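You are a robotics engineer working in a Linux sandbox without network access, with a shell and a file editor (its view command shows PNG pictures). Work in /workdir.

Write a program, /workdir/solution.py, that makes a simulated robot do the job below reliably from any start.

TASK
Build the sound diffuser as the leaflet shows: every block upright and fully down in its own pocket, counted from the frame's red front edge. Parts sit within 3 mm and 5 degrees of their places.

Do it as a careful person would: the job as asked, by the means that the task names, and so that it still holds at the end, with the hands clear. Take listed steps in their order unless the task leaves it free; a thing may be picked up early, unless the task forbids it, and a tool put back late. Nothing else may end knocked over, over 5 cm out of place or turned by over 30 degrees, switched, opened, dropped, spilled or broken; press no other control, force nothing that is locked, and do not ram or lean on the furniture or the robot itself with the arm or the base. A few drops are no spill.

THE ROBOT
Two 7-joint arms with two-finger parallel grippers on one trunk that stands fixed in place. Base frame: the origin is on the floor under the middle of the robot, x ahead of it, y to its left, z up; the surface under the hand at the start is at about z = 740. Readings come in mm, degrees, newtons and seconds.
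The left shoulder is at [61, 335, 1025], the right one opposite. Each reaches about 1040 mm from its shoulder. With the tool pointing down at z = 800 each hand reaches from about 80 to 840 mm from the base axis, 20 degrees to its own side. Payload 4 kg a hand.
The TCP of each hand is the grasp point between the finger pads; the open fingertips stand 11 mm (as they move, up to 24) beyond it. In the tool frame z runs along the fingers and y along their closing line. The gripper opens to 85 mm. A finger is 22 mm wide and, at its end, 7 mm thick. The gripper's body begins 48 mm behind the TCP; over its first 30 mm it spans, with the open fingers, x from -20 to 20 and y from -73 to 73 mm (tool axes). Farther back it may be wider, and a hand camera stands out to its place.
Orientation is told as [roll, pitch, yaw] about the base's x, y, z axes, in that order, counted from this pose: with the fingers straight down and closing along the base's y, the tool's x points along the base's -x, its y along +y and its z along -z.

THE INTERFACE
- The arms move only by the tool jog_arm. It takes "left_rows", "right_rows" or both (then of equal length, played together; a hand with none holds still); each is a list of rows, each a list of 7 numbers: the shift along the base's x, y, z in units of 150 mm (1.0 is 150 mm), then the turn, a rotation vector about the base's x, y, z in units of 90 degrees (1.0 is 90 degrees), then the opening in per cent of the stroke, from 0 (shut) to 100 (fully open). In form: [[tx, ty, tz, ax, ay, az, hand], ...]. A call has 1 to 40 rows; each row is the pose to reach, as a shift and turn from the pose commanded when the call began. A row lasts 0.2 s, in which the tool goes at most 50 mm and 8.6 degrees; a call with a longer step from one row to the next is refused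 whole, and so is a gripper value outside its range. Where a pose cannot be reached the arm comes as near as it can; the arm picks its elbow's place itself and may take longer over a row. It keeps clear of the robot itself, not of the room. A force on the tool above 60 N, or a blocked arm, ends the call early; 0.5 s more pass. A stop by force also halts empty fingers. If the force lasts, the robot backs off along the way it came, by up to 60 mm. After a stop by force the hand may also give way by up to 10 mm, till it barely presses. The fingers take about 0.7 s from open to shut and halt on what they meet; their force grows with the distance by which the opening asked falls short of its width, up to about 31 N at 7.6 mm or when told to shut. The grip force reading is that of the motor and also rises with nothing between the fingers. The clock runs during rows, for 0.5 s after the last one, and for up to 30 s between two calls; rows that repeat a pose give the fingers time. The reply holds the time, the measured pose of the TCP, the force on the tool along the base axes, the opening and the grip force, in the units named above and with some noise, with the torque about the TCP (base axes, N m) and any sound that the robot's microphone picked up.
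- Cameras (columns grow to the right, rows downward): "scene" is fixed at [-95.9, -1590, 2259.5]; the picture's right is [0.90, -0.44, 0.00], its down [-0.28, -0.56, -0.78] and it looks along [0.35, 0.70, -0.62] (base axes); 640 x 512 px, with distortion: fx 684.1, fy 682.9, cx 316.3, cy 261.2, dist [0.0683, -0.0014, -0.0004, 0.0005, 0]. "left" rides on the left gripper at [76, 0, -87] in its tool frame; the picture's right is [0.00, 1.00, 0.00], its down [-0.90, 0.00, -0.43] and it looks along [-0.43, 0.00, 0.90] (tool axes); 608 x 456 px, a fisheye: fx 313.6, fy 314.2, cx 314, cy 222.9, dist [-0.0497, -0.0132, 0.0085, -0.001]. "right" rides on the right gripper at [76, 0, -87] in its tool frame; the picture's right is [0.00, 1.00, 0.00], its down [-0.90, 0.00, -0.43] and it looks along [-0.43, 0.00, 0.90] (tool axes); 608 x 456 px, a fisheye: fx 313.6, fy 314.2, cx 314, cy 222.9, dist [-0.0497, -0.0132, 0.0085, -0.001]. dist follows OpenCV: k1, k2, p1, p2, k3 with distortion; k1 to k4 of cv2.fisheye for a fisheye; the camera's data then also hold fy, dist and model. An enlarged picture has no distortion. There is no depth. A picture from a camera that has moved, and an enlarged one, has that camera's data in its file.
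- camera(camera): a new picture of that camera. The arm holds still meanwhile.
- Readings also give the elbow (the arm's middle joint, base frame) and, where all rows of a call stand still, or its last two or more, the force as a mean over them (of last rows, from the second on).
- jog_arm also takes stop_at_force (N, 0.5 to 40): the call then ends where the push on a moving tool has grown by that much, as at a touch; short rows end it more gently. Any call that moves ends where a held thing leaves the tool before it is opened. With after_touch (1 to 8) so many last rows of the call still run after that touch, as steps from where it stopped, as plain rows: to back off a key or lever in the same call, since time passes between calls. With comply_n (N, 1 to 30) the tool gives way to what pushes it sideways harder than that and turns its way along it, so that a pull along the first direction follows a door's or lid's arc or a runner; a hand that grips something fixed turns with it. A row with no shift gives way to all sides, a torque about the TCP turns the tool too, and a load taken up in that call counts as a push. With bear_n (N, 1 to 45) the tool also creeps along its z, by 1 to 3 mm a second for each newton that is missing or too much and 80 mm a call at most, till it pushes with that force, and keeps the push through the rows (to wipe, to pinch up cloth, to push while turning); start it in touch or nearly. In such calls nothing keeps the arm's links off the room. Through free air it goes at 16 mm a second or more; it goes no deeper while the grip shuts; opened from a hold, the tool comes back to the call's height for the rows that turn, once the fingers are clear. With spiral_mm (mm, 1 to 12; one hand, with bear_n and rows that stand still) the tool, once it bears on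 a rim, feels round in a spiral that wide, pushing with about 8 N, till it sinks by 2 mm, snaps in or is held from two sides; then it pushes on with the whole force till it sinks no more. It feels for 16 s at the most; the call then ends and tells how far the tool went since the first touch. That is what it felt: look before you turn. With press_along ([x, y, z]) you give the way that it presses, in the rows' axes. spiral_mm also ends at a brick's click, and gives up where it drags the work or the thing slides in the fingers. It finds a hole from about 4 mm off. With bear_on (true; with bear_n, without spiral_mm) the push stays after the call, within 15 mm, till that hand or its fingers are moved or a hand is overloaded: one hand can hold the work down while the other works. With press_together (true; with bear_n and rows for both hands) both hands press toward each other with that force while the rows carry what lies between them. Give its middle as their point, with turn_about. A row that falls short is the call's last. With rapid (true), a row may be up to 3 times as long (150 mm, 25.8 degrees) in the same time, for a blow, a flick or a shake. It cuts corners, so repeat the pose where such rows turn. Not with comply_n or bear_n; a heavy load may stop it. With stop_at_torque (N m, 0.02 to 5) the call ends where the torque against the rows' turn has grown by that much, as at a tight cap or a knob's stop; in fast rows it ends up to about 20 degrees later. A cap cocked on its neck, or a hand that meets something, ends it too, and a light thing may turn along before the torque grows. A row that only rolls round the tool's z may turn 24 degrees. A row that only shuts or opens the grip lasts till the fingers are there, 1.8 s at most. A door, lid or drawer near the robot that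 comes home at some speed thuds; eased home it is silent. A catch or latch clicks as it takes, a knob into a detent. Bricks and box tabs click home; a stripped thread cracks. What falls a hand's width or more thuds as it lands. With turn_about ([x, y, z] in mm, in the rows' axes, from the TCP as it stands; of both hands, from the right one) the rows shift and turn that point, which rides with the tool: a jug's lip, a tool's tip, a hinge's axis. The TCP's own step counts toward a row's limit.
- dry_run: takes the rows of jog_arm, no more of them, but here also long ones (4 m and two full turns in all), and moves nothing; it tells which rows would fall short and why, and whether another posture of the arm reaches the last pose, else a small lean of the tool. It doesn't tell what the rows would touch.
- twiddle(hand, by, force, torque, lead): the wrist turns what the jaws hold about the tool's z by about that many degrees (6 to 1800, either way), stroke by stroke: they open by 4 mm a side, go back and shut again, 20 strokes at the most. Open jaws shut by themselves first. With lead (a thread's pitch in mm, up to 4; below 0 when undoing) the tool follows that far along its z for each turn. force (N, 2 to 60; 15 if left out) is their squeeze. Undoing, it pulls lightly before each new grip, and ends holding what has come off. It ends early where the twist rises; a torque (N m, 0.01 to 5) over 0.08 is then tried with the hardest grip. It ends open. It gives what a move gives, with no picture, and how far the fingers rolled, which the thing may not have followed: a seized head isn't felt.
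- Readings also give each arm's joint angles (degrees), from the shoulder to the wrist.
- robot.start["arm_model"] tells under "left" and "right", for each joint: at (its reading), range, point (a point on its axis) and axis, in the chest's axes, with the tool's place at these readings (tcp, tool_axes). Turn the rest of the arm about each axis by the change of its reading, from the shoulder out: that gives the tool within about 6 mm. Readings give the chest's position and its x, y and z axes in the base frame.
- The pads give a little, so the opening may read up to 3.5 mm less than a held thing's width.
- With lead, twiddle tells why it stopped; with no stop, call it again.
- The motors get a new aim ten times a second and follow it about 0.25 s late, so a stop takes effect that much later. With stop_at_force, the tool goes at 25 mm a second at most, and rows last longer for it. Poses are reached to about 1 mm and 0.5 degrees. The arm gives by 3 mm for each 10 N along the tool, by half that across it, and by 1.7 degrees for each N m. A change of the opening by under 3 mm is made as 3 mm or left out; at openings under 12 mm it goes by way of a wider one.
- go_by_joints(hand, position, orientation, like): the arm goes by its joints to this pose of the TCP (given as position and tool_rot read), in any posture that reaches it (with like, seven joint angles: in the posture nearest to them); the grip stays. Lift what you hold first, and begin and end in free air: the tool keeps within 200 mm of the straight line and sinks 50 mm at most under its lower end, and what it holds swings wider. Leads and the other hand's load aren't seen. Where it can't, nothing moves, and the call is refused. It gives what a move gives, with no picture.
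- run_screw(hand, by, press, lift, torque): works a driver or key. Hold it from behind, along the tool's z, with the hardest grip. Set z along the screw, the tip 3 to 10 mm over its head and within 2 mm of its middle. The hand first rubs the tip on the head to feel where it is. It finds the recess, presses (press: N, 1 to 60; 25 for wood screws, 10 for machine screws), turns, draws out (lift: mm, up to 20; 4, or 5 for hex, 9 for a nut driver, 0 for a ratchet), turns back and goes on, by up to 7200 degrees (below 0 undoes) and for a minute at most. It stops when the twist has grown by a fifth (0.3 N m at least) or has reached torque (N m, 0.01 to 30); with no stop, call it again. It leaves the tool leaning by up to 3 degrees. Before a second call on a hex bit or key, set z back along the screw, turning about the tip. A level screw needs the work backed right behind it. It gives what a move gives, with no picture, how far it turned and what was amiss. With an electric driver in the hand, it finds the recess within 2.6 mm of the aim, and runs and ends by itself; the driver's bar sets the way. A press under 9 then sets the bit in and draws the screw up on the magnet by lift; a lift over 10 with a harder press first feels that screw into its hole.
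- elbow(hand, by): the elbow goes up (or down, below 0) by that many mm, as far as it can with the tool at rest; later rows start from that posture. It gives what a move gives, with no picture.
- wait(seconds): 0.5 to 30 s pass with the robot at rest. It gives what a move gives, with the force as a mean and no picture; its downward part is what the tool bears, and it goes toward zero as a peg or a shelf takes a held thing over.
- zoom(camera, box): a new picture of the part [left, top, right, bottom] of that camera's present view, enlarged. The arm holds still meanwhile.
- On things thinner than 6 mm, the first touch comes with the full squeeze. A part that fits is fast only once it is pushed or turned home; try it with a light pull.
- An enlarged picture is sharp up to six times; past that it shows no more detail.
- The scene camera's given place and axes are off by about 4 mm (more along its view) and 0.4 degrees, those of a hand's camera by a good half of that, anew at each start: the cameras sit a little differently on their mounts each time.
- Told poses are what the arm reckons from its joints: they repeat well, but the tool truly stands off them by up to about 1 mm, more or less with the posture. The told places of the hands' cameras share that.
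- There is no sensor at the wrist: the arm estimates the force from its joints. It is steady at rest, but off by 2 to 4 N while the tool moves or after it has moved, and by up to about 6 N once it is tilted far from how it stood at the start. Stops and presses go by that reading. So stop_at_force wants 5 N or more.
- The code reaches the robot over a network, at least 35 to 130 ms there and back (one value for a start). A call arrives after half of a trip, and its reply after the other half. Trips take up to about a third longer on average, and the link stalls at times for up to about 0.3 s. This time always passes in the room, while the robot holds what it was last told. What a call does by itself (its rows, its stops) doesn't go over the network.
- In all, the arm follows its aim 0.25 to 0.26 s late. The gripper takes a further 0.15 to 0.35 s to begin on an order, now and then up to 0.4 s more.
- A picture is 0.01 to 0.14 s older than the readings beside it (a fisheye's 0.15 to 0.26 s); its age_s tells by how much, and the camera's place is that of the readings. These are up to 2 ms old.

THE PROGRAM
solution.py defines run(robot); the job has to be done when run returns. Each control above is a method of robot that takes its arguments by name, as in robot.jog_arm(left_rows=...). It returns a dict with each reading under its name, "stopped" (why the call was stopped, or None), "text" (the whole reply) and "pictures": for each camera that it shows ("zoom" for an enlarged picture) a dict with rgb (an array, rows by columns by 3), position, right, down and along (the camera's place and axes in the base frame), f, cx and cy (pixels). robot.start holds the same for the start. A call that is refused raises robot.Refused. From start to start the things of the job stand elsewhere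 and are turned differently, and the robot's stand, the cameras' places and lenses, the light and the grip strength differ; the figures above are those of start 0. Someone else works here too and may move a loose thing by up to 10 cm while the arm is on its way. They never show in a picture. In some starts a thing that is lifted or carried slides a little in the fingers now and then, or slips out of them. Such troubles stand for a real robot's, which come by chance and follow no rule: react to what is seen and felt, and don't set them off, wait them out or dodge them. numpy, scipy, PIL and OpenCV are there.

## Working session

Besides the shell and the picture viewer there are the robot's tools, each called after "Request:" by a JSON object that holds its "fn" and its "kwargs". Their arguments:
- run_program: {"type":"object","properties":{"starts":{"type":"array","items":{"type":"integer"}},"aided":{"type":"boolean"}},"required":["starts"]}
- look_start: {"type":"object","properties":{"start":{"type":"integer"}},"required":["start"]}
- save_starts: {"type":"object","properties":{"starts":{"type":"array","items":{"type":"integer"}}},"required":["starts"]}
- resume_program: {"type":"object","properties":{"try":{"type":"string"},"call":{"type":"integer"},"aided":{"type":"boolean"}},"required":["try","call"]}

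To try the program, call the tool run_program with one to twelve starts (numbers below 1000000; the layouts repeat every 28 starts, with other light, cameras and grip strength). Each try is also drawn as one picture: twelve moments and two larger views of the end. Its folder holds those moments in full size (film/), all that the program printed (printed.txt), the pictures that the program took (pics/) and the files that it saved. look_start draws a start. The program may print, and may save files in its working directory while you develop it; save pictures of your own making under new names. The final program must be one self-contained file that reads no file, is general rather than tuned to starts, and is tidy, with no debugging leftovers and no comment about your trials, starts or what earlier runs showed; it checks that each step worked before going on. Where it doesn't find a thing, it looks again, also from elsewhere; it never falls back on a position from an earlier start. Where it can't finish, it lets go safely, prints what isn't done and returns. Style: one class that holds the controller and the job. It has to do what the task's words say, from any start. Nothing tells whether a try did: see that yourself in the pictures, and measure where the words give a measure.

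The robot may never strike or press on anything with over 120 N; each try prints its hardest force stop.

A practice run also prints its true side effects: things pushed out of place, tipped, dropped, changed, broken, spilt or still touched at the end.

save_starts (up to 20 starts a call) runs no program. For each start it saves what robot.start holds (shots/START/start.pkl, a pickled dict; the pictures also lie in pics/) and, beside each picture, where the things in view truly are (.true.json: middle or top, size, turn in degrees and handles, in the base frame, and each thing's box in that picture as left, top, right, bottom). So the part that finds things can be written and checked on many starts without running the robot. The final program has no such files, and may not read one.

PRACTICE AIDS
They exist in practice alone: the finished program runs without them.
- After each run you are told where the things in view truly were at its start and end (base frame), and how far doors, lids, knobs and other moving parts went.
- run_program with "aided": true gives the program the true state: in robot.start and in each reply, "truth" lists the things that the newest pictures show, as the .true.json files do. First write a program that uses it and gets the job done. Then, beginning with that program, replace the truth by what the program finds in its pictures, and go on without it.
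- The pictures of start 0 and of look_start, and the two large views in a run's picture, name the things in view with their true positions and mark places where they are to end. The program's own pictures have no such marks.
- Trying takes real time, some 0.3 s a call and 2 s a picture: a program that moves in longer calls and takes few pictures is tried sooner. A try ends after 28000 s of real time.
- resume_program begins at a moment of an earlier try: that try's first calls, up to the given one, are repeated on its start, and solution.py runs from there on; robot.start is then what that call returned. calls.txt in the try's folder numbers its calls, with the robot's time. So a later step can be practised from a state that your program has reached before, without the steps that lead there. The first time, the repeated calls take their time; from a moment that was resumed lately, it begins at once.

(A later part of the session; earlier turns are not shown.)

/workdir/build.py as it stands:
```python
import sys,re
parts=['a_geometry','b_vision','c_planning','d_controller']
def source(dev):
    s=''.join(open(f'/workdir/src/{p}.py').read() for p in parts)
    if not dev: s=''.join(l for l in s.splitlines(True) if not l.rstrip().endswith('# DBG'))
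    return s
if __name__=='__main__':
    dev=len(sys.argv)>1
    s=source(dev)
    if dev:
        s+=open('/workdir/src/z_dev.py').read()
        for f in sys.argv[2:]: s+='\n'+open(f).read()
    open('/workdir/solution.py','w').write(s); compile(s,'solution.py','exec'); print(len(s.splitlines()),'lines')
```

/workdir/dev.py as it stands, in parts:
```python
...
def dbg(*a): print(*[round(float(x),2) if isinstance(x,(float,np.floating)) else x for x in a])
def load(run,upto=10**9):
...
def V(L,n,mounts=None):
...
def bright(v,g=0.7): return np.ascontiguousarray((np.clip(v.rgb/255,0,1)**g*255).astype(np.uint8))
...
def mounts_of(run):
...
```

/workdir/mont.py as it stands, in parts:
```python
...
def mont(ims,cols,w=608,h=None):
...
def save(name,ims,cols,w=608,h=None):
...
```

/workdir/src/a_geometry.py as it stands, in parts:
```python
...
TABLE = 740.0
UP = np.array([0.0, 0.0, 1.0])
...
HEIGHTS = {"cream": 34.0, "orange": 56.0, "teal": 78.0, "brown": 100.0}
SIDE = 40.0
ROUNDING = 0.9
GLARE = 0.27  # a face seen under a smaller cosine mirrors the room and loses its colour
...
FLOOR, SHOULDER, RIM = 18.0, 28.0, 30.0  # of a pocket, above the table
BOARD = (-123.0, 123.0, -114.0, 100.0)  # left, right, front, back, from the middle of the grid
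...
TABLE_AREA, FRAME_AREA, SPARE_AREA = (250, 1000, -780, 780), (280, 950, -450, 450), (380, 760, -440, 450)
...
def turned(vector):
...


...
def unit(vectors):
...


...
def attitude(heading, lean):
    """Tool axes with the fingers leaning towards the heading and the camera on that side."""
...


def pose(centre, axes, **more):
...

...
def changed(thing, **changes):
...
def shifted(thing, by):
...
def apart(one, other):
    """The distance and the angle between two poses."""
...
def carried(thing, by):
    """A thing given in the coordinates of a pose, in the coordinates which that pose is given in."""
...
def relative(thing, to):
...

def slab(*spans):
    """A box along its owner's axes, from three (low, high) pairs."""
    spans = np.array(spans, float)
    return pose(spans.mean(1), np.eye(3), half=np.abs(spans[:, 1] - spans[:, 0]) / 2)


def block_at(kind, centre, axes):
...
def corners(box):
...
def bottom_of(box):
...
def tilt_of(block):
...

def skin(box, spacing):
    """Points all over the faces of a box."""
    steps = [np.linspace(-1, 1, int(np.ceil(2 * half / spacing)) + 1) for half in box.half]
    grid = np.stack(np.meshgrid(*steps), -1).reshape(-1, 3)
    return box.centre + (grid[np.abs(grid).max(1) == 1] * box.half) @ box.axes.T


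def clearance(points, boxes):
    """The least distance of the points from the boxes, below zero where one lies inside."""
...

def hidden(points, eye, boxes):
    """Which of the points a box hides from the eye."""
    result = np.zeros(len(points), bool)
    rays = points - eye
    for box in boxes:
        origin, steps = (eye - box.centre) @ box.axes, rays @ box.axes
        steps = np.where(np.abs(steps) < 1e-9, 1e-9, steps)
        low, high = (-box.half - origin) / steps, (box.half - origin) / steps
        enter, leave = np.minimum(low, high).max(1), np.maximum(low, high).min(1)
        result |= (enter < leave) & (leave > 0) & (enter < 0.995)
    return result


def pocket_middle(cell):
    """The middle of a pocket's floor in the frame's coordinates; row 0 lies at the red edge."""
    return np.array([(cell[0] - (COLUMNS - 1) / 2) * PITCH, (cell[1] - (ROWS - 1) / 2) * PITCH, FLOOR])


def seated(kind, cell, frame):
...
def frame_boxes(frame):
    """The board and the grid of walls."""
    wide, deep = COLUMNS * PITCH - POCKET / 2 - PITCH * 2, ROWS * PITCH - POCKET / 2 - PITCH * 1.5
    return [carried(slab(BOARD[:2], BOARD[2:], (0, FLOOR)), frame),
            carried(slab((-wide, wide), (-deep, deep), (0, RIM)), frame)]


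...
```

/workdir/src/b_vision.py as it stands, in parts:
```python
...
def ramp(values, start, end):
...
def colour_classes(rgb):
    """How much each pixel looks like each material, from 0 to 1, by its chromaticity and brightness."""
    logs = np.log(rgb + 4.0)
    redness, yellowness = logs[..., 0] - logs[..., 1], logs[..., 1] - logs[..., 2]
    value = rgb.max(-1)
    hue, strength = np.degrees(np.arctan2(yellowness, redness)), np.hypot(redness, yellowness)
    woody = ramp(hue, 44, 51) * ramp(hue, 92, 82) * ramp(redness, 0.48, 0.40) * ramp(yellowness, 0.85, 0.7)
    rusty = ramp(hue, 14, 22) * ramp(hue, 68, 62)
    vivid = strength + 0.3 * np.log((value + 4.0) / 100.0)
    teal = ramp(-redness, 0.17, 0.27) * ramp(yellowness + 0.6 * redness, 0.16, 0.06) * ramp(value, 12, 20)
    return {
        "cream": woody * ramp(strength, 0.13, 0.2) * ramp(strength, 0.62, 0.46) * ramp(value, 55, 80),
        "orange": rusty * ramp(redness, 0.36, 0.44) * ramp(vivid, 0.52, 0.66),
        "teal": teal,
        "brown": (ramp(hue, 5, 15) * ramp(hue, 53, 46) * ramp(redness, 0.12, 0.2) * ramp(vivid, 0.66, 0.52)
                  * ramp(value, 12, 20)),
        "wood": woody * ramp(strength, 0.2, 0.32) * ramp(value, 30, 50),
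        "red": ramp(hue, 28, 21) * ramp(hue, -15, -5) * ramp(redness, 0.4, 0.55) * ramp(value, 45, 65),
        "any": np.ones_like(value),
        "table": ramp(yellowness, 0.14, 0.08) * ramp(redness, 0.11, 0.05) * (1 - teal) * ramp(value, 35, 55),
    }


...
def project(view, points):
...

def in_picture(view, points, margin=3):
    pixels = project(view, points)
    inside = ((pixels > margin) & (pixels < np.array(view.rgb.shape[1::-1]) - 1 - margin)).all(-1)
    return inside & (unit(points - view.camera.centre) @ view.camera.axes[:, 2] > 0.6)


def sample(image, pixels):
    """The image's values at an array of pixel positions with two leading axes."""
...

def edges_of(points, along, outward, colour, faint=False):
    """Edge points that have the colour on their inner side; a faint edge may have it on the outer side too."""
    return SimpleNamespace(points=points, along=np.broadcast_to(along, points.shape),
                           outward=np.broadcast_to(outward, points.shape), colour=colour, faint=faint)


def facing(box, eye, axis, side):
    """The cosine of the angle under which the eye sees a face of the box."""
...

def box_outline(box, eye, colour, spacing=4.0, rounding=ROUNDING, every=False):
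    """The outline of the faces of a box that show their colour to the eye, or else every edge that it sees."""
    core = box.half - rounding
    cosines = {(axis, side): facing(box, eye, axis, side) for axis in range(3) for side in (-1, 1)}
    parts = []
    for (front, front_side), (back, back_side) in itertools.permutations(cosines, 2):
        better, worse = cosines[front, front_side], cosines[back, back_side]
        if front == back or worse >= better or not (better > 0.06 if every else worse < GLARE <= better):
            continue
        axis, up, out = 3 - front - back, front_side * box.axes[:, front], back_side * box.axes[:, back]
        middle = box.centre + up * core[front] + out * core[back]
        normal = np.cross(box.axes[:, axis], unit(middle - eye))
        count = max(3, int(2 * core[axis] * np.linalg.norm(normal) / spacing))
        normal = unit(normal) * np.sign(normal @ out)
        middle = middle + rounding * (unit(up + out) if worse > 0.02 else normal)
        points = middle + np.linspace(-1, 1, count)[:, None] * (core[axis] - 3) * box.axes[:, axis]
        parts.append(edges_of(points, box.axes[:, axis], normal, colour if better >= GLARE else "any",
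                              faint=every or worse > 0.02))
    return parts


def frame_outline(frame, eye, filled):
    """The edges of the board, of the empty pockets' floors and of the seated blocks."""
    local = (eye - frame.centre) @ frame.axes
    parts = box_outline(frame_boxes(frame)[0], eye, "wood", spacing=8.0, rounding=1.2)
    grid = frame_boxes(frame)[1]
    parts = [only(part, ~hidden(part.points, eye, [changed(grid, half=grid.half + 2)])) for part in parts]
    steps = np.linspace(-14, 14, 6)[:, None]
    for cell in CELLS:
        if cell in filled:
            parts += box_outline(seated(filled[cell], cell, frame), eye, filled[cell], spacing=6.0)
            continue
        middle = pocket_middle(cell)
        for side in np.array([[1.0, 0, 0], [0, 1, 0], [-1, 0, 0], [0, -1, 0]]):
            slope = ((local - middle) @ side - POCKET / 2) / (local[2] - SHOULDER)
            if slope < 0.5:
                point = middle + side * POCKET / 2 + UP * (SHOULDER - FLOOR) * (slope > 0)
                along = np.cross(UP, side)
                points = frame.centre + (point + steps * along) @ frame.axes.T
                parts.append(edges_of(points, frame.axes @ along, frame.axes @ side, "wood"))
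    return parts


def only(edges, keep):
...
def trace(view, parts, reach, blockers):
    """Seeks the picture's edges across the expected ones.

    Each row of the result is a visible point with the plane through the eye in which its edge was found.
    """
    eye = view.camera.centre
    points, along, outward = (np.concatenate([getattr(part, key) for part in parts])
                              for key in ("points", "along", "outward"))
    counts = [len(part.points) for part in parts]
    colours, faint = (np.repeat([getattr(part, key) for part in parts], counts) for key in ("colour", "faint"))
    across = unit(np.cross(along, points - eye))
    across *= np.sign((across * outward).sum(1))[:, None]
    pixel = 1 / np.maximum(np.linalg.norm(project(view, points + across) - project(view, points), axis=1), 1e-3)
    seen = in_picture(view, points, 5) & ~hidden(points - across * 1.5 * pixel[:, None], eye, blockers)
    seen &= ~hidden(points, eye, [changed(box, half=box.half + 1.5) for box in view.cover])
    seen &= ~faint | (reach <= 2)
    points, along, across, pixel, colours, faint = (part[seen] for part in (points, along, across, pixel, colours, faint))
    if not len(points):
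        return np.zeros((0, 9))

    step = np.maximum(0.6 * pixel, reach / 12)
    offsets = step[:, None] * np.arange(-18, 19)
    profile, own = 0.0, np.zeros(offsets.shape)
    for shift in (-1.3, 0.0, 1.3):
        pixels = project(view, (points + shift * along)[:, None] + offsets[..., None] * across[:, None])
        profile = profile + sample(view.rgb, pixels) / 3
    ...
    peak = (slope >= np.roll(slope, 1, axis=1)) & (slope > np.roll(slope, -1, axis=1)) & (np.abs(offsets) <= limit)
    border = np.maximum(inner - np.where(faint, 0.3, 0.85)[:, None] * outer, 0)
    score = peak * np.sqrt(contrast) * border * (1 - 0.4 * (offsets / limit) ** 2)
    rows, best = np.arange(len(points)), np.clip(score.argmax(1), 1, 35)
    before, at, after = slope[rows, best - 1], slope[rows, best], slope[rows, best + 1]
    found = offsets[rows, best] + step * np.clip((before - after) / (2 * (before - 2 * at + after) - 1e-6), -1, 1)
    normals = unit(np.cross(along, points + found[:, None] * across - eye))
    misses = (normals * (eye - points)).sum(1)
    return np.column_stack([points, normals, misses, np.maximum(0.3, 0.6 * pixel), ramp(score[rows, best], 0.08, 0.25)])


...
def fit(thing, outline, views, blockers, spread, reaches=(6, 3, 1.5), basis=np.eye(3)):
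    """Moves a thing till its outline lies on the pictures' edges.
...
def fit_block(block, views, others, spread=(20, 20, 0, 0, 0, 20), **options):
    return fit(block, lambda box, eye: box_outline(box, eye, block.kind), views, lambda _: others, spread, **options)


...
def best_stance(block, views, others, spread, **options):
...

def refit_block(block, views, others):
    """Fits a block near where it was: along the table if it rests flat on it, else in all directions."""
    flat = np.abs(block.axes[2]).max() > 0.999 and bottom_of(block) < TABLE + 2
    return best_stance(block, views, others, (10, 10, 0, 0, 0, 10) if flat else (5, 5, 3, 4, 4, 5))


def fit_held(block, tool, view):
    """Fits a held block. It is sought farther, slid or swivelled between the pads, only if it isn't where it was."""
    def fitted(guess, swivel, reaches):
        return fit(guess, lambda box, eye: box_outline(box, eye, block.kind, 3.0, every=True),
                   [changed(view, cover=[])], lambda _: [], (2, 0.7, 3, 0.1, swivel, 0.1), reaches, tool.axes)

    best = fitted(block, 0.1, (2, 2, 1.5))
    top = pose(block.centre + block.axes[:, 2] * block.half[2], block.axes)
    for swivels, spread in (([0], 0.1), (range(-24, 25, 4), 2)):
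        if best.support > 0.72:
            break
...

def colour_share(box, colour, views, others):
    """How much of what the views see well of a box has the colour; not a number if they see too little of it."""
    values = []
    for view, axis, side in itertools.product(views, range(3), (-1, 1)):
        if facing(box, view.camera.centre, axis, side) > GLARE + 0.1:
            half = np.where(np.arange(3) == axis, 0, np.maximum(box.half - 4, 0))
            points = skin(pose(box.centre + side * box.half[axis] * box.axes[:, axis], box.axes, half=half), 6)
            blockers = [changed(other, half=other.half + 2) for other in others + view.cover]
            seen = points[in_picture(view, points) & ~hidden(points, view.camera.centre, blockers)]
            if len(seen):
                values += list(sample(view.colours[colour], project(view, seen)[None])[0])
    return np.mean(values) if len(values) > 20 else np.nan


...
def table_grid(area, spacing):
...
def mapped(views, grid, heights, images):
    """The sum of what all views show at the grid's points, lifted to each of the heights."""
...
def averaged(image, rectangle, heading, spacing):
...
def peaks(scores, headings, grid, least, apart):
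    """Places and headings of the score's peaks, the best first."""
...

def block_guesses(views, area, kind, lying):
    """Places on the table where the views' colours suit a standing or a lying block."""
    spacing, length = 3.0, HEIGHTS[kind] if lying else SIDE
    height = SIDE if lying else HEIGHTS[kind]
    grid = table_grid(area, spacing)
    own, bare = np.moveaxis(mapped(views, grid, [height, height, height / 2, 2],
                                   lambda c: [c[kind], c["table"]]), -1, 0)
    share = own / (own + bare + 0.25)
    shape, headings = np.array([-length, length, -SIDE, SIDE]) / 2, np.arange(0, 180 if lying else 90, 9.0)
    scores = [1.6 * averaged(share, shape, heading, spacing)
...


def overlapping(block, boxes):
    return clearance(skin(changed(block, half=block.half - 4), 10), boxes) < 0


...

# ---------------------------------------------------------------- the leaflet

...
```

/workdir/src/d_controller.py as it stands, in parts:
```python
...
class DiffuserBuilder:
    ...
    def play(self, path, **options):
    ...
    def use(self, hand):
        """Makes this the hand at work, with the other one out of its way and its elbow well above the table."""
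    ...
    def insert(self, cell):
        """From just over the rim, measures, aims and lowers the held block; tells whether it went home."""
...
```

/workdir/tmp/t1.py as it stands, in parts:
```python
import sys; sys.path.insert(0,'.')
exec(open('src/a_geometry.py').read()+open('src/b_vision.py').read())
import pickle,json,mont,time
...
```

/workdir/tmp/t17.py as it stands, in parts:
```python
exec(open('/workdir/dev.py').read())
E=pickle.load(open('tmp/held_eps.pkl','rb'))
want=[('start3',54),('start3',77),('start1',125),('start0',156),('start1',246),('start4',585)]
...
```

```bash
cd /workdir && cat > tmp/t18.py <<'EOF'
exec(open('/workdir/dev.py').read())
import matplotlib; matplotlib.use('Agg')
EOF
python3 -c "import matplotlib" ; cat > tmp/t18.py <<'EOF'
exec(open('/workdir/dev.py').read())
ims=[]
for run,ns in (('009_start0',(140-4,159)),('009_start1',(128,170)),('009_start3',(127,152)),('009_start4',(180,131))):
    L=load(run,max(ns)); m=mounts_of(run)
    for n in ns[:1] if run in('009_start0','009_start1') else ns:
        v=V(L,n,m)
        rgb=cv2.GaussianBlur(v.rgb,(0,0),1.0); logs=np.log(rgb+4); red=logs[...,0]-logs[...,1]; yel=logs[...,1]-logs[...,2]
        hue=np.degrees(np.arctan2(yel,red))
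        a=cv2.applyColorMap(np.uint8(ramp(hue,55,85)*255),cv2.COLORMAP_JET)[...,::-1]*(v.colours['wood']+v.colours['cream']>.3)[...,None]
        b=cv2.applyColorMap(np.uint8(ramp(red,0.03,.3)*255),cv2.COLORMAP_JET)[...,::-1]*(v.colours['wood']+v.colours['cream']>.3)[...,None]
        ims+=[bright(v)[:340,60:560],a.astype(np.uint8)[:340,60:560],b.astype(np.uint8)[:340,60:560]]
mont.save('tmp/m.png',ims,3,420)
EOF
python3 tmp/t18.py
```

```text
Traceback (most recent call last):
  File "<string>", line 1, in <module>
    import matplotlib
ModuleNotFoundError: No module named 'matplotlib'
```

View /workdir/tmp/m.png

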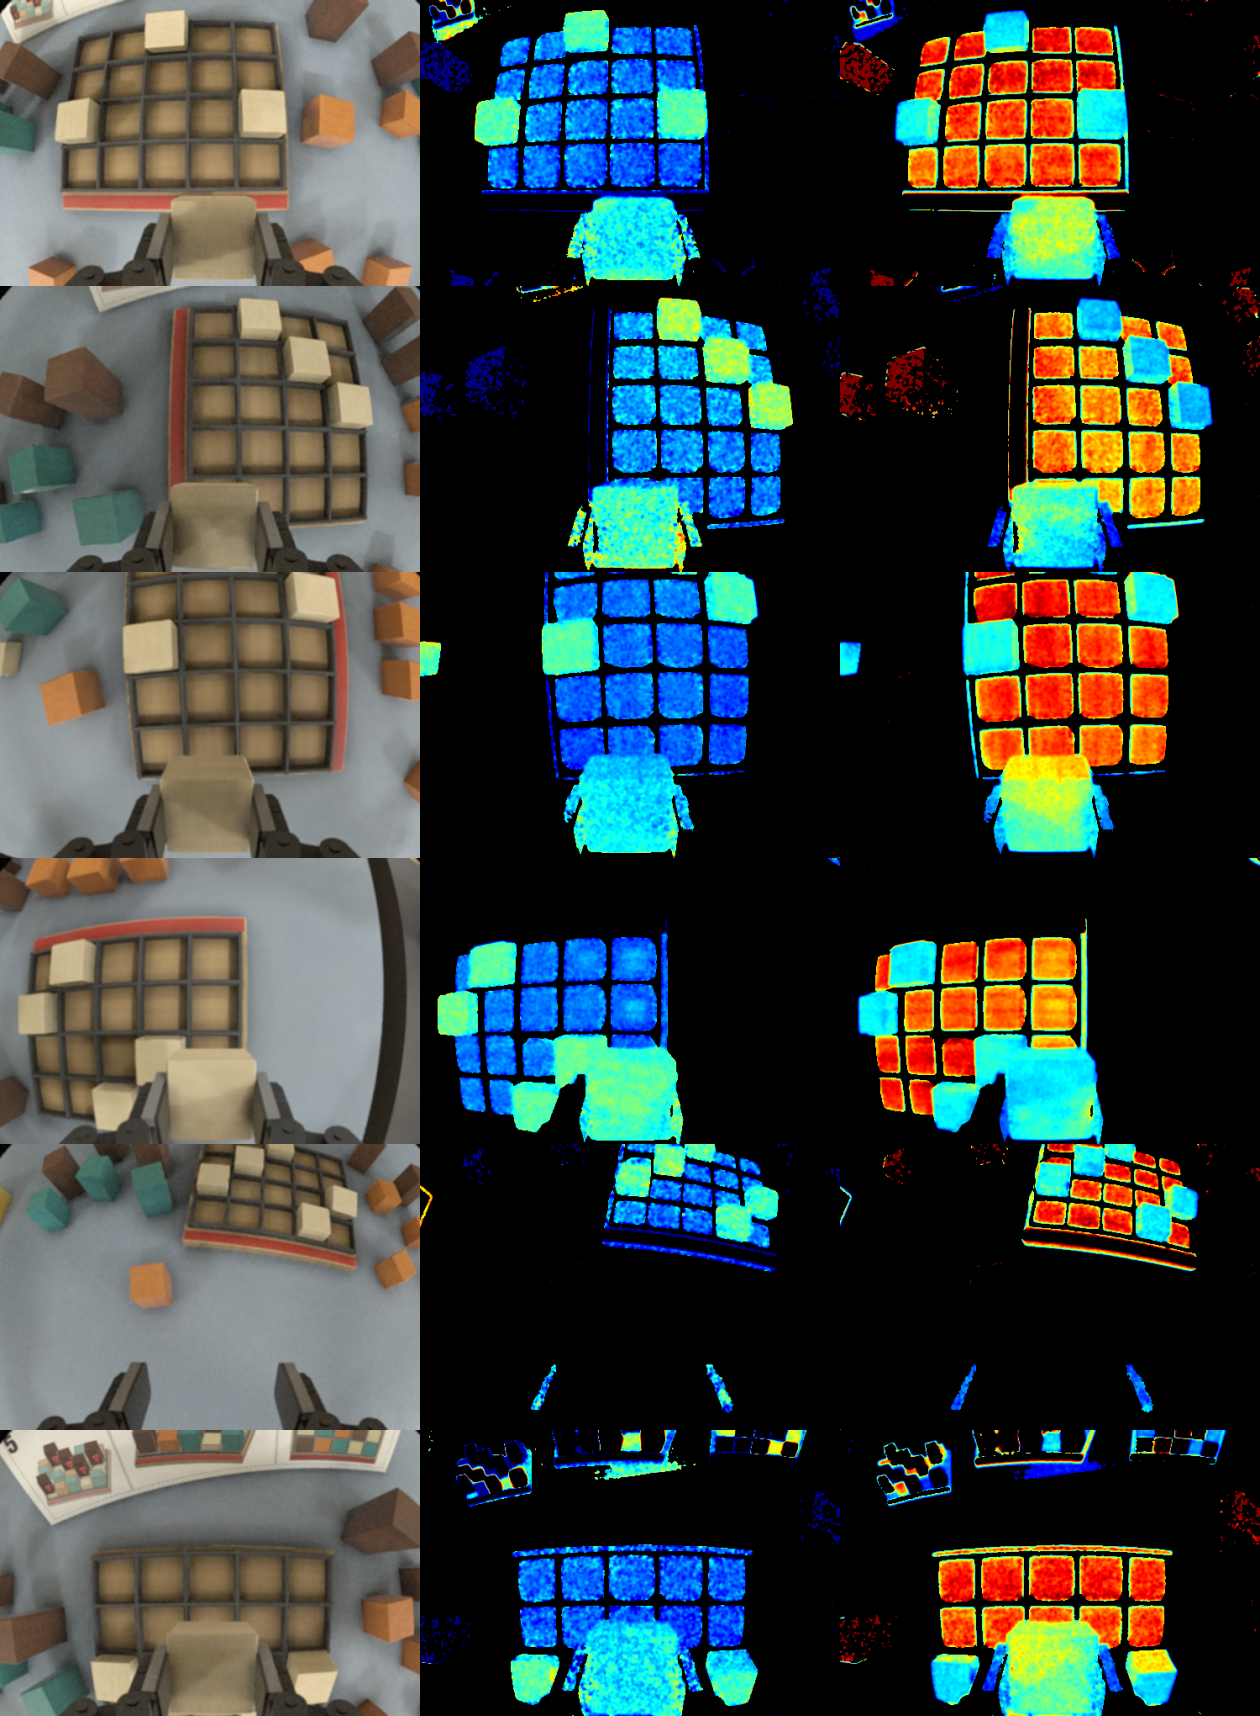

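```bash
cd /workdir && cp -r src src_v1 && python3 - <<'EOF'
import re
def sub(path, old, new, count=1):
    s=open(path).read(); assert s.count(old)>=1, (path, old); open(path,'w').write(s.replace(old,new,count))
A='src/a_geometry.py'; B='src/b_vision.py'
s=open(A).read()
i=s.index('def hidden('); j=s.index('def pocket_middle')
s=s[:i]+'''def entries(eye, rays, box):
    """After how many of their lengths rays from the eye enter a box; infinite for those that miss it."""
    origin, steps = (eye - box.centre) @ box.axes, rays @ box.axes
    steps = np.where(np.abs(steps) < 1e-9, 1e-9, steps)
    low, high = (-box.half - origin) / steps, (box.half - origin) / steps
    enter, leave = np.minimum(low, high).max(1), np.maximum(low, high).min(1)
    return np.where((enter < leave) & (leave > 0), enter, np.inf)


def hidden(points, eye, boxes):
    """Which of the points a box hides from the eye."""
    result = np.zeros(len(points), bool)
    for box in boxes:
        result |= entries(eye, points - eye, box) < 0.995
    return result


'''+s[j:]
s=s.replace('''def slab(*spans):
    """A box along its owner's axes, from three (low, high) pairs."""
    spans = np.array(spans, float)
    return pose(spans.mean(1), np.eye(3), half=np.abs(spans[:, 1] - spans[:, 0]) / 2)
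''','''def slab(*spans, kind="any"):
    """A box along its owner's axes, from three (low, high) pairs."""
    spans = np.array(spans, float)
    return pose(spans.mean(1), np.eye(3), half=np.abs(spans[:, 1] - spans[:, 0]) / 2, kind=kind)


def grown(box, by):
    return changed(box, half=box.half + by)
''')
s=s.replace('''    return [carried(slab(BOARD[:2], BOARD[2:], (0, FLOOR)), frame),
            carried(slab((-wide, wide), (-deep, deep), (0, RIM)), frame)]''','''    return [carried(slab(BOARD[:2], BOARD[2:], (0, FLOOR), kind="wood"), frame),
            carried(slab((-wide, wide), (-deep, deep), (0, RIM), kind="wood"), frame)]''')
s=s.replace('''def skin(box, spacing):''','''def on_table(block):
    """Whether a block rests on the table with one of its faces."""
    return np.abs(block.axes[2]).max() > 0.9999 and abs(bottom_of(block) - TABLE) < 1


def skin(box, spacing):''')
open(A,'w').write(s)

sub(B,'''        "any": np.ones_like(value),
''','''        "any": np.ones_like(value),
        "hue": hue,
''')
sub(B,'''def in_picture(''','''def pixel_rays(view):
    """The direction in which each pixel of a fisheye view looks, row by row."""
    rows, columns = view.rgb.shape[:2]
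    flat = (np.dstack(np.meshgrid(np.arange(columns), np.arange(rows))).reshape(-1, 2) - view.middle) / view.focal
    angles = np.linspace(0, 1.3, 60)
    angle = np.interp(np.linalg.norm(flat, axis=1), angles * np.polyval([*view.fisheye[::-1], 1.0], angles ** 2), angles)
    return np.column_stack([unit(flat) * np.sin(angle)[:, None], np.cos(angle)]) @ view.camera.axes.T


def in_picture(''')
sub(B,'''def edges_of(points, along, outward, colour, faint=False):
    """Edge points that have the colour on their inner side; a faint edge may have it on the outer side too."""
    return SimpleNamespace(points=points, along=np.broadcast_to(along, points.shape),
                           outward=np.broadcast_to(outward, points.shape), colour=colour, faint=faint)
''','''def edges_of(points, along, outward, colour, faint=False, play=0.0):
    """Edge points that have the colour on their inner side and may be off by the play.

    A faint edge may have the colour on its outer side too.
    """
    return SimpleNamespace(points=points, along=np.broadcast_to(along, points.shape),
                           outward=np.broadcast_to(outward, points.shape), colour=colour, faint=faint, play=play)
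''')
s=open(B).read()
i=s.index('def box_outline('); j=s.index('def frame_outline')
s=s[:i]+'''def box_outline(box, eye, spacing=4.0, play=0.0, silhouette=False):
    """The outline of the faces of a box that show their colour to the eye, or else its silhouette."""
    core = box.half - ROUNDING
    cosines = {(axis, side): facing(box, eye, axis, side) for axis in range(3) for side in (-1, 1)}
    parts = []
    for (front, front_side), (back, back_side) in itertools.permutations(cosines, 2):
        better, worse = cosines[front, front_side], cosines[back, back_side]
        if front == back or not worse < (0.01 if silhouette else GLARE) <= better:
            continue
        if 0.6 < worse * 2 * box.half[front] < 2.5 and not silhouette:
            continue  # the silhouette runs too close beside this edge to be told from it
        axis, up, out = 3 - front - back, front_side * box.axes[:, front], back_side * box.axes[:, back]
        middle = box.centre + up * core[front] + out * core[back]
        normal = np.cross(box.axes[:, axis], unit(middle - eye))
        count = max(3, int(2 * core[axis] * np.linalg.norm(normal) / spacing))
        normal = unit(normal) * np.sign(normal @ out)
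        middle = middle + ROUNDING * (unit(up + out) if worse > 0.02 else normal)
        points = middle + np.linspace(-1, 1, count)[:, None] * (core[axis] - 3) * box.axes[:, axis]
        parts.append(edges_of(points, box.axes[:, axis], normal, box.kind if better > GLARE else "any",
                              silhouette or worse > 0.02, play))
    return parts


'''+s[j:]
s=s.replace('''    parts = box_outline(frame_boxes(frame)[0], eye, "wood", spacing=8.0, rounding=1.2)
    grid = frame_boxes(frame)[1]
    parts = [only(part, ~hidden(part.points, eye, [changed(grid, half=grid.half + 2)])) for part in parts]
''','''    board, grid = frame_boxes(frame)
    parts = [only(part, ~hidden(part.points, eye, [grown(grid, 2)])) for part in box_outline(board, eye, spacing=8.0)]
''')
s=s.replace('box_outline(seated(filled[cell], cell, frame), eye, filled[cell], spacing=6.0)','box_outline(seated(filled[cell], cell, frame), eye, spacing=6.0, play=0.45)')
s=s.replace('''    colours, faint = (np.repeat([getattr(part, key) for part in parts], counts) for key in ("colour", "faint"))
''','''    colours, faint, play = (np.repeat([getattr(part, key) for part in parts], counts)
                            for key in ("colour", "faint", "play"))
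''')
s=s.replace('[changed(box, half=box.half + 1.5) for box in view.cover]','[grown(box, 1.5) for box in view.cover]')
s=s.replace('''    points, along, across, pixel, colours, faint = (part[seen] for part in (points, along, across, pixel, colours, faint))
''','''    points, along, across, pixel, colours, faint, play = (
        part[seen] for part in (points, along, across, pixel, colours, faint, play))
''')
s=s.replace('''    return np.column_stack([points, normals, misses, np.maximum(0.3, 0.6 * pixel), ramp(score[rows, best], 0.08, 0.25)])''','''    noise = np.hypot(np.maximum(0.3, 0.6 * pixel), play)
    return np.column_stack([points, normals, misses, noise, ramp(score[rows, best], 0.08, 0.25)])''')
s=s.replace('''    return fit(block, lambda box, eye: box_outline(box, eye, block.kind), views, lambda _: others, spread, **options)''','''    return fit(block, box_outline, views, lambda _: others, spread, **options)''')
i=s.index('def refit_block('); j=s.index('def colour_share')
s=s[:i]+'''def refit_block(block, views, others):
    """Fits a block near where it was: along the table if it rests on it, else in all directions."""
    if on_table(block):
        return best_stance(block, views, others, (10, 10, 0, 0, 0, 10))
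    return fit_block(block, views, others, (3, 3, 2, 3, 3, 3))


def fit_held(block, view, others, spread):
    """Fits a held block, which is sought along the axis with the widest spread and taken to keep its attitude."""
    outline = functools.partial(box_outline, spacing=2.5, play=0.35, silhouette=True)
    fits = [fit(shifted(block, by * block.axes[:, np.argmax(spread)]), outline, [view], lambda _: others,
                (*spread, 0, 0, 0), (2, 1.5), block.axes) for by in range(-15, 10, 3)]
    return max(fits, key=lambda fitted: fitted.support - 0.025 * apart(fitted, block)[0])


'''+s[j:]
s=s.replace('[changed(other, half=other.half + 2) for other in others + view.cover]','[grown(other, 2) for other in others + view.cover]')
s=s.replace('skin(changed(block, half=block.half - 4), 10)','skin(grown(block, -4), 10)')
open(B,'w').write(s)
EOF
cat > tmp/t15.py <<'EOF'
exec(open('/workdir/dev.py').read())
E=pickle.load(open('tmp/held_eps.pkl','rb'))
def work(e):
    out=[]; held=e['held']; first=True
    for v in e['views']:
        if v.kindpic!='zoom': continue
        v.rgb=v.rgb.astype(np.float32); v.colours={k:c.astype(np.float32) for k,c in v.colours.items()}
        b=carried(held,v.tool)
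        if bottom_of(b)<771: continue
        f=fit_held(b,changed(v,cover=[]),[],(3,1,0))
        g=[fit_held(shifted(b,d*b.axes[:,2]),v,[],(0.3,0.3,3)) for d in (0,4,9)]
        out.append((e['run'][-6:],v.n,e['held'].kind,round(e['lean']),relative(f,b).centre,f.support,np.array([relative(x,b).centre[2] for x in g]),g[0].support,g[0].visible))
    return out
from multiprocessing import Pool
R=[r for o in Pool(os.cpu_count()).map(work,E) for r in o]
for k in HEIGHTS:
    S=[r for r in R if r[2]==k]
    print(k,len(S),'xy',np.median([r[4] for r in S],0),np.std([r[4] for r in S],0),'sup',np.percentile([r[5] for r in S],[0,5,25,50]),'z',np.median([r[6] for r in S],0),np.std([r[6] for r in S],0),np.percentile([r[7] for r in S],[0,5,25,50]))
for r in R:
    if abs(r[6]).max()>1.5 or r[7]<0.6 or abs(r[4][0])>0.8: print(r[:4],r[4],round(r[5],2),r[6],round(r[7],2),r[8])
EOF
time python3 tmp/t15.py
```

```text
cream 19 xy [-0.    0.06 -0.  ] [0.68 0.3  0.  ] sup [0.52 0.6  0.68 0.73] z [-0.05  0.09 -0.01] [1.14 2.5  2.5 ] [0.5  0.81 0.91 1.  ]
orange 21 xy [ 0.15  0.23 -0.  ] [0.66 0.34 0.  ] sup [0.59 0.62 0.71 0.78] z [-0.21 -0.04  0.13] [1.06 1.32 1.4 ] [0.69 0.78 0.85 0.9 ]
teal 22 xy [ 0.08 -0.07 -0.  ] [0.39 0.32 0.  ] sup [0.57 0.58 0.79 0.9 ] z [-0.66 -0.38 -0.61] [0.53 0.69 0.59] [0.44 0.46 0.83 0.89]
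brown 19 xy [ 0.28 -0.01 -0.  ] [0.53 0.33 0.  ] sup [0.63 0.7  0.82 0.89] z [-0.72 -0.47 -0.72] [1.   1.1  1.11] [0.86 0.86 0.93 0.95]
('start4', 219, 'orange', 25) [ 0.5  -0.18 -0.  ] 0.97 [-0.65  1.71  1.52] 1.0 42
('start4', 317, 'orange', 25) [-1.77 -0.68 -0.  ] 0.78 [-4.35 -4.22 -4.35] 1.0 40
('start4', 592, 'brown', 40) [ 0.83  0.07 -0.  ] 0.93 [-0.93  0.05 -0.93] 1.0 34
('start1', 61, 'cream', 18) [-1.72  0.06 -0.  ] 0.52 [-4.11 -4.01 -3.46] 0.84 40
('start1', 207, 'orange', 25) [-0.57  0.28 -0.  ] 1.0 [-1.3  -1.64 -1.3 ] 0.98 42
('start1', 230, 'orange', 18) [-0.09  0.1  -0.  ] 0.62 [-1.86 -2.22 -1.86] 0.85 41
('start1', 253, 'orange', 33) [-0.86  0.27 -0.  ] 0.9 [-0.21 -0.04 -0.21] 0.97 34
('start1', 276, 'orange', 18) [ 1.65  0.27 -0.  ] 0.68 [0.27 0.33 0.27] 0.82 43
('start1', 487, 'brown', 25) [-0.97  0.19 -0.  ] 0.88 [-2.48 -2.29 -2.48] 0.99 44
('start1', 511, 'brown', 25) [-1.07 -0.04 -0.  ] 0.77 [-2.89 -2.71 -2.89] 0.86 42
('start1', 534, 'brown', 40) [ 0.34  0.22 -0.  ] 0.63 [-1.72 -1.54 -1.72] 1.0 34
('start1', 582, 'brown', 33) [-0.37  0.04 -0.  ] 0.71 [-1.89 -1.2  -1.89] 1.0 36
('start0', 267, 'orange', 25) [0.27 0.97 0.  ] 0.98 [0.68 1.23 3.26] 0.9 42
('start0', 466, 'brown', 25) [-0.51  0.85 -0.  ] 0.97 [-1.69 -1.92 -1.69] 0.95 43
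('start3', 61, 'cream', 18) [ 1.24  0.37 -0.  ] 0.75 [1.78 9.81 9.98] 0.5 42
('start3', 131, 'cream', 8) [-0.99 -0.09 -0.  ] 0.71 [-1.17 -1.1  -1.17] 0.92 42
('start3', 179, 'orange', 33) [ 0.15 -0.03 -0.  ] 0.75 [-0.66 -1.69 -0.66] 0.94 34
('start3', 297, 'teal', 18) [ 0.82 -0.02 -0.  ] 0.96 [0.42 0.49 0.42] 0.79 47
('start3', 392, 'teal', 8) [ 0.09 -0.44 -0.  ] 0.64 [ 0.08 -0.01  0.08] 0.51 52
('start3', 398, 'teal', 8) [-0.53 -0.27 -0.  ] 0.59 [-0.78 -0.81 -0.78] 0.47 52
('start3', 405, 'teal', 8) [-0.38 -0.32 -0.  ] 0.57 [-0.39 -0.47 -0.39] 0.46 52
('start3', 412, 'teal', 8) [-0.14 -0.58 -0.  ] 0.58 [-0.07 -0.27 -0.07] 0.44 52
('start3', 531, 'brown', 25) [ 0.73 -0.21 -0.  ] 0.91 [0.82 1.55 1.43] 0.92 45
real	0m10.221s
user	0m13.396s
sys	0m3.292s
```

```bash
cd /workdir && rm tmp/held_eps.pkl && python3 - <<'EOF'
B='src/b_vision.py'
s=open(B).read()
i=s.index('def block_guesses('); j=s.index('# ---------------------------------------------------------------- the leaflet')
s=s[:i]+'''def standing_guesses(views, kind):
    """Places on the table where the views' colours suit a standing block."""
    spacing, height = 3.0, HEIGHTS[kind]
    grid = table_grid(TABLE_AREA, spacing)
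    own, bare = np.moveaxis(mapped(views, grid, [height, height, height / 2, 2],
                                   lambda c: [c[kind], c["table"]]), -1, 0)
    share = own / (own + bare + 0.25)
    square, headings = np.array([-SIDE, SIDE] * 2) / 2, np.arange(0, 90, 9.0)
    scores = [1.6 * averaged(share, square, heading, spacing)
              - 0.9 * averaged(share, square * 1.4, heading, spacing) for heading in headings]
    return [block_at(kind, centre + UP * height / 2, turned(UP * heading))
            for centre, heading in peaks(scores, headings, grid, 0.5, 9)[:20]]


def overlapping(block, boxes):
    return clearance(skin(grown(block, -4), 10), boxes) < 0


def find_standing(views, known):
    """The blocks that stand on the table, besides the known boxes."""
    guesses = [guess for kind in HEIGHTS for guess in standing_guesses(views, kind) if not overlapping(guess, known)]
    found = []
    for least in (0.7, 0.55, 0.45):
        guesses = [fit_block(guess, views, known + found) for guess in guesses if not overlapping(guess, found)]
        for guess in sorted(guesses, key=lambda block: -block.support):
            if guess.support > least and guess.visible > 25 and not overlapping(guess, known + found):
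                found.append(guess)
    return found


# ---------------------------------------------------------------- finding a block that has fallen

def with_evidence(view, kind, known):
    """Adds to a view how far each pixel sees, and how much it speaks for or against a block that isn't known yet."""
    eye, rays, shape = view.camera.centre, pixel_rays(view), view.rgb.shape[:2]
    depth, behind = (eye[2] - TABLE) / np.maximum(-rays[:, 2], 0.05), np.full(len(rays), "table", object)
    for box in known + view.cover:
        box, way = grown(box, 2 if box.kind in (kind, "any") else 0), box.centre - eye
        aimed = np.flatnonzero((rays @ way) ** 2 > way @ way - box.half @ box.half)
        distance = entries(eye, rays[aimed], box)
        nearer = distance < depth[aimed]
        depth[aimed[nearer]], behind[aimed[nearer]] = distance[nearer], box.kind
    own, hue, behind = view.colours[kind], view.colours["hue"], behind.reshape(shape)
    if kind == "cream":
        wood = (behind == "wood") & (view.colours["wood"] > 0.5)
        if wood.sum() > 1000:
            own = np.where(behind == "wood", own * ramp(hue - np.median(hue[wood]), 1.5, 5), own)
    evidence = own * ~np.isin(behind, (kind, "any")) - 0.7 * (1 - own)
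    return changed(view, colours={**view.colours, kind: own.astype(np.float32)},
                   depth=depth.reshape(shape).astype(np.float32),
                   evidence=cv2.GaussianBlur(evidence.astype(np.float32), (0, 0), 1.2))


def evidence_at(view, points):
    pixels = project(view, points)
    unhidden = np.linalg.norm(points - view.camera.centre, axis=-1) < sample(view.depth, pixels) + 2
    return sample(view.evidence, pixels) * unhidden * in_picture(view, points)


def pose_scores(views, half, centres, axes):
    """For many poses of a block, the area of evidence that its silhouette covers, as a mean over the views."""
    spots = np.array(list(itertools.product(np.linspace(-0.82, 0.82, 5), repeat=2)))
    scores = 0.0
    for view, axis in itertools.product(views, range(3)):
        cosines = (unit(view.camera.centre - centres) * axes[:, :, axis]).sum(1)
        face = np.insert(spots, axis, 0, axis=1) + np.sign(cosines)[:, None, None] * np.eye(3)[axis]
        evidence = evidence_at(view, centres[:, None] + (face * half) @ axes.transpose(0, 2, 1))
        evidence = np.maximum(evidence, -ramp(np.abs(cosines), GLARE - 0.1, GLARE + 0.1)[:, None])
        scores = scores + evidence.mean(1) * np.abs(cosines) * 4 * half.prod() / half[axis]
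    sunk = np.maximum(TABLE - centres[:, 2] + np.abs(axes[:, 2]) @ half, 0)
    return scores / len(views) - 30 * sunk


def likely_poses(views, kind, near):
    """The poses round a point that suit the evidence best, found by a random search that narrows down."""
    random, half = np.random.default_rng(0), block_at(kind, near, np.eye(3)).half
    centres = near + random.normal(size=(2000, 3)) * [8, 8, 14]
    axes = Rotation.from_quat(random.normal(size=(2000, 4))).as_matrix()
    best = np.argsort(-pose_scores(views, half, centres, axes))[:30]
    for step in np.geomspace(5, 0.7, 16):
        jolts = random.normal(size=(30, 20, 6)) * step * (np.arange(20) > 0)[:, None]
        centres = (centres[best, None] + jolts[..., :3]).reshape(-1, 3)
        axes = turned(2 * jolts[..., 3:].reshape(-1, 3)) @ np.repeat(axes[best], 20, axis=0)
        scores = pose_scores(views, half, centres, axes)
        best = 20 * np.arange(30) + scores.reshape(30, 20).argmax(1)
    return [block_at(kind, centres[index], axes[index]) for index in best[np.argsort(-scores[best])[:8]]]


def laid_flat(block):
    """The block resting on the table, on the face that is nearest to it."""
    axis = np.abs(block.axes[2]).argmax()
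    normal = block.axes[:, axis] * np.sign(block.axes[2, axis])
    return changed(block, centre=np.array([*block.centre[:2], TABLE + block.half[axis]]),
                   axes=Rotation.align_vectors([UP], [normal])[0].as_matrix() @ block.axes)


def fit_fallen(views, kind, near, known):
    """The block in any pose round a point, with the area of the evidence for it."""
    fits = []
    for guess in likely_poses(views, kind, near):
        fits.append(fit_block(guess, views, known, (3, 3, 3, 6, 6, 6), reaches=(4, 3, 2, 1.5)))
        if np.less(apart(guess, laid_flat(guess)), (10, 20)).all():
            fits.append(refit_block(laid_flat(guess), views, known))
    areas = pose_scores(views, fits[0].half, *(np.array([getattr(block, key) for block in fits])
                                               for key in ("centre", "axes")))
    return max((changed(block, area=area) for block, area in zip(fits, areas)),
               key=lambda block: block.area / SIDE ** 2 + block.support + 0.2 * on_table(block) - overlapping(block, known))


def find_fallen(views, area, kind, known):
    """A block of the kind that isn't among the known boxes, in any pose, on the table or on other things; or None."""
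    views = [with_evidence(view, kind, known) for view in views]
    grid, heights = table_grid(area, 6), np.arange(20, 150, 12)
    votes = [cv2.blur(sum(evidence_at(view, grid + UP * height) for view in views), (5, 5)) for height in heights]
    found = []
    for spot, height in peaks(votes, heights, grid, 0.4, 11)[:4]:
        patch = skin(pose(spot + UP * height, np.eye(3), half=np.full(3, 10.0)), 5)[None]
        witnesses = sorted(views, key=lambda view: -np.abs(evidence_at(view, patch)).sum() / apart(view.camera, pose(spot, np.eye(3)))[0])
        block = fit_fallen(witnesses[:5], kind, spot + UP * height, known)
        dbg("  fallen", kind, spot + UP * height, block.centre, tilt_of(block), block.area, block.support, block.visible, on_table(block))  # DBG
        if block.area > 350 and block.support > 0.35:
            found.append(block)
    return max(found, key=lambda block: block.area * block.support, default=None)


'''+s[j:]
open(B,'w').write(s)
EOF
grep -n "DROPPED\|found" runs/009_start[14]/debug.txt runs/008_start2/debug.txt | head -20 | cut -c1-140
cat >> dev.py <<'EOF'
PLAN={(c,3-r):{'o':'orange','b':'brown','c':'cream','t':'teal'}[k] for r,row in enumerate(['obcto','tcbob','ctobc','botct']) for c,k in enumerate(row)}
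def wire(im,v,b,col=(0,255,0),s=1):
    C=corners(b)
    for i in range(8):
        for k in (1,2,4):
            if i&k==0:
                p=project(v,C[i]+np.linspace(0,1,5)[:,None]*(C[i|k]-C[i]))
                cv2.polylines(im,[np.int32((p+.5)*s*16)],False,col,1,cv2.LINE_AA,4)
    return im
EOF
```

```text
runs/009_start1/debug.txt:58:DROPPED cream [481.7 233.4 900. ] 28.8
runs/009_start1/debug.txt:60:found cream [524.19 277.94 757.  ] 0.0 0.92
runs/009_start1/debug.txt:122:[294][296][298][300]found orange [ 515.88 -333.6   768.  ] 0.0 0.95
runs/009_start1/debug.txt:147:DROPPED teal [ 745.9 -451.4  943.3] 0.0
runs/009_start1/debug.txt:148:[344][346][348][350]found teal [ 699.34 -503.51  760.  ] 90.0 0.84
runs/009_start4/debug.txt:28:DROPPED cream [640.4 132.3 898.4] 0.0
runs/009_start4/debug.txt:71:DROPPED orange [500.  230.2 921.4] 0.0
runs/009_start4/debug.txt:74:found orange [489.76 214.4  768.  ] 0.0 0.87
runs/009_start4/debug.txt:175:DROPPED teal [ 616.8 -299.6  942. ] 0.0
runs/009_start4/debug.txt:178:found teal [ 579.6  -348.82  760.  ] 90.0 0.88
runs/009_start4/debug.txt:210:[494]DROPPED brown [ 643.5 -102.   964.6] 17.6
runs/009_start4/debug.txt:213:found brown [ 572.4  -147.99  760.  ] 90.0 0.94
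runs/008_start2/debug.txt:34:found brown [653.71 220.79 790.  ] 0.0 0.5
runs/008_start2/debug.txt:36:[106][108][110][112][115][117][119][121]found cream [415.9  209.59 760.  ] 90.0 0.76
runs/008_start2/debug.txt:37:found teal [ 596.81 -291.63  779.  ] 0.0 0.68
runs/008_start2/debug.txt:38:found orange [ 614.4  -216.92  768.  ] 0.0 0.62
runs/008_start2/debug.txt:42:[128][130][132][134]found brown [653.4  221.45 790.  ] 0.0 0.56
runs/008_start2/debug.txt:46:[140][142][144][146]found brown [653.35 220.96 790.  ] 0.0 0.52
runs/008_start2/debug.txt:50:[152][154][156][158]found brown [653.45 220.92 790.  ] 0.0 0.54
runs/008_start2/debug.txt:54:[164][166][168][170]found brown [653.7  221.15 790.  ] 0.0 0.53
```

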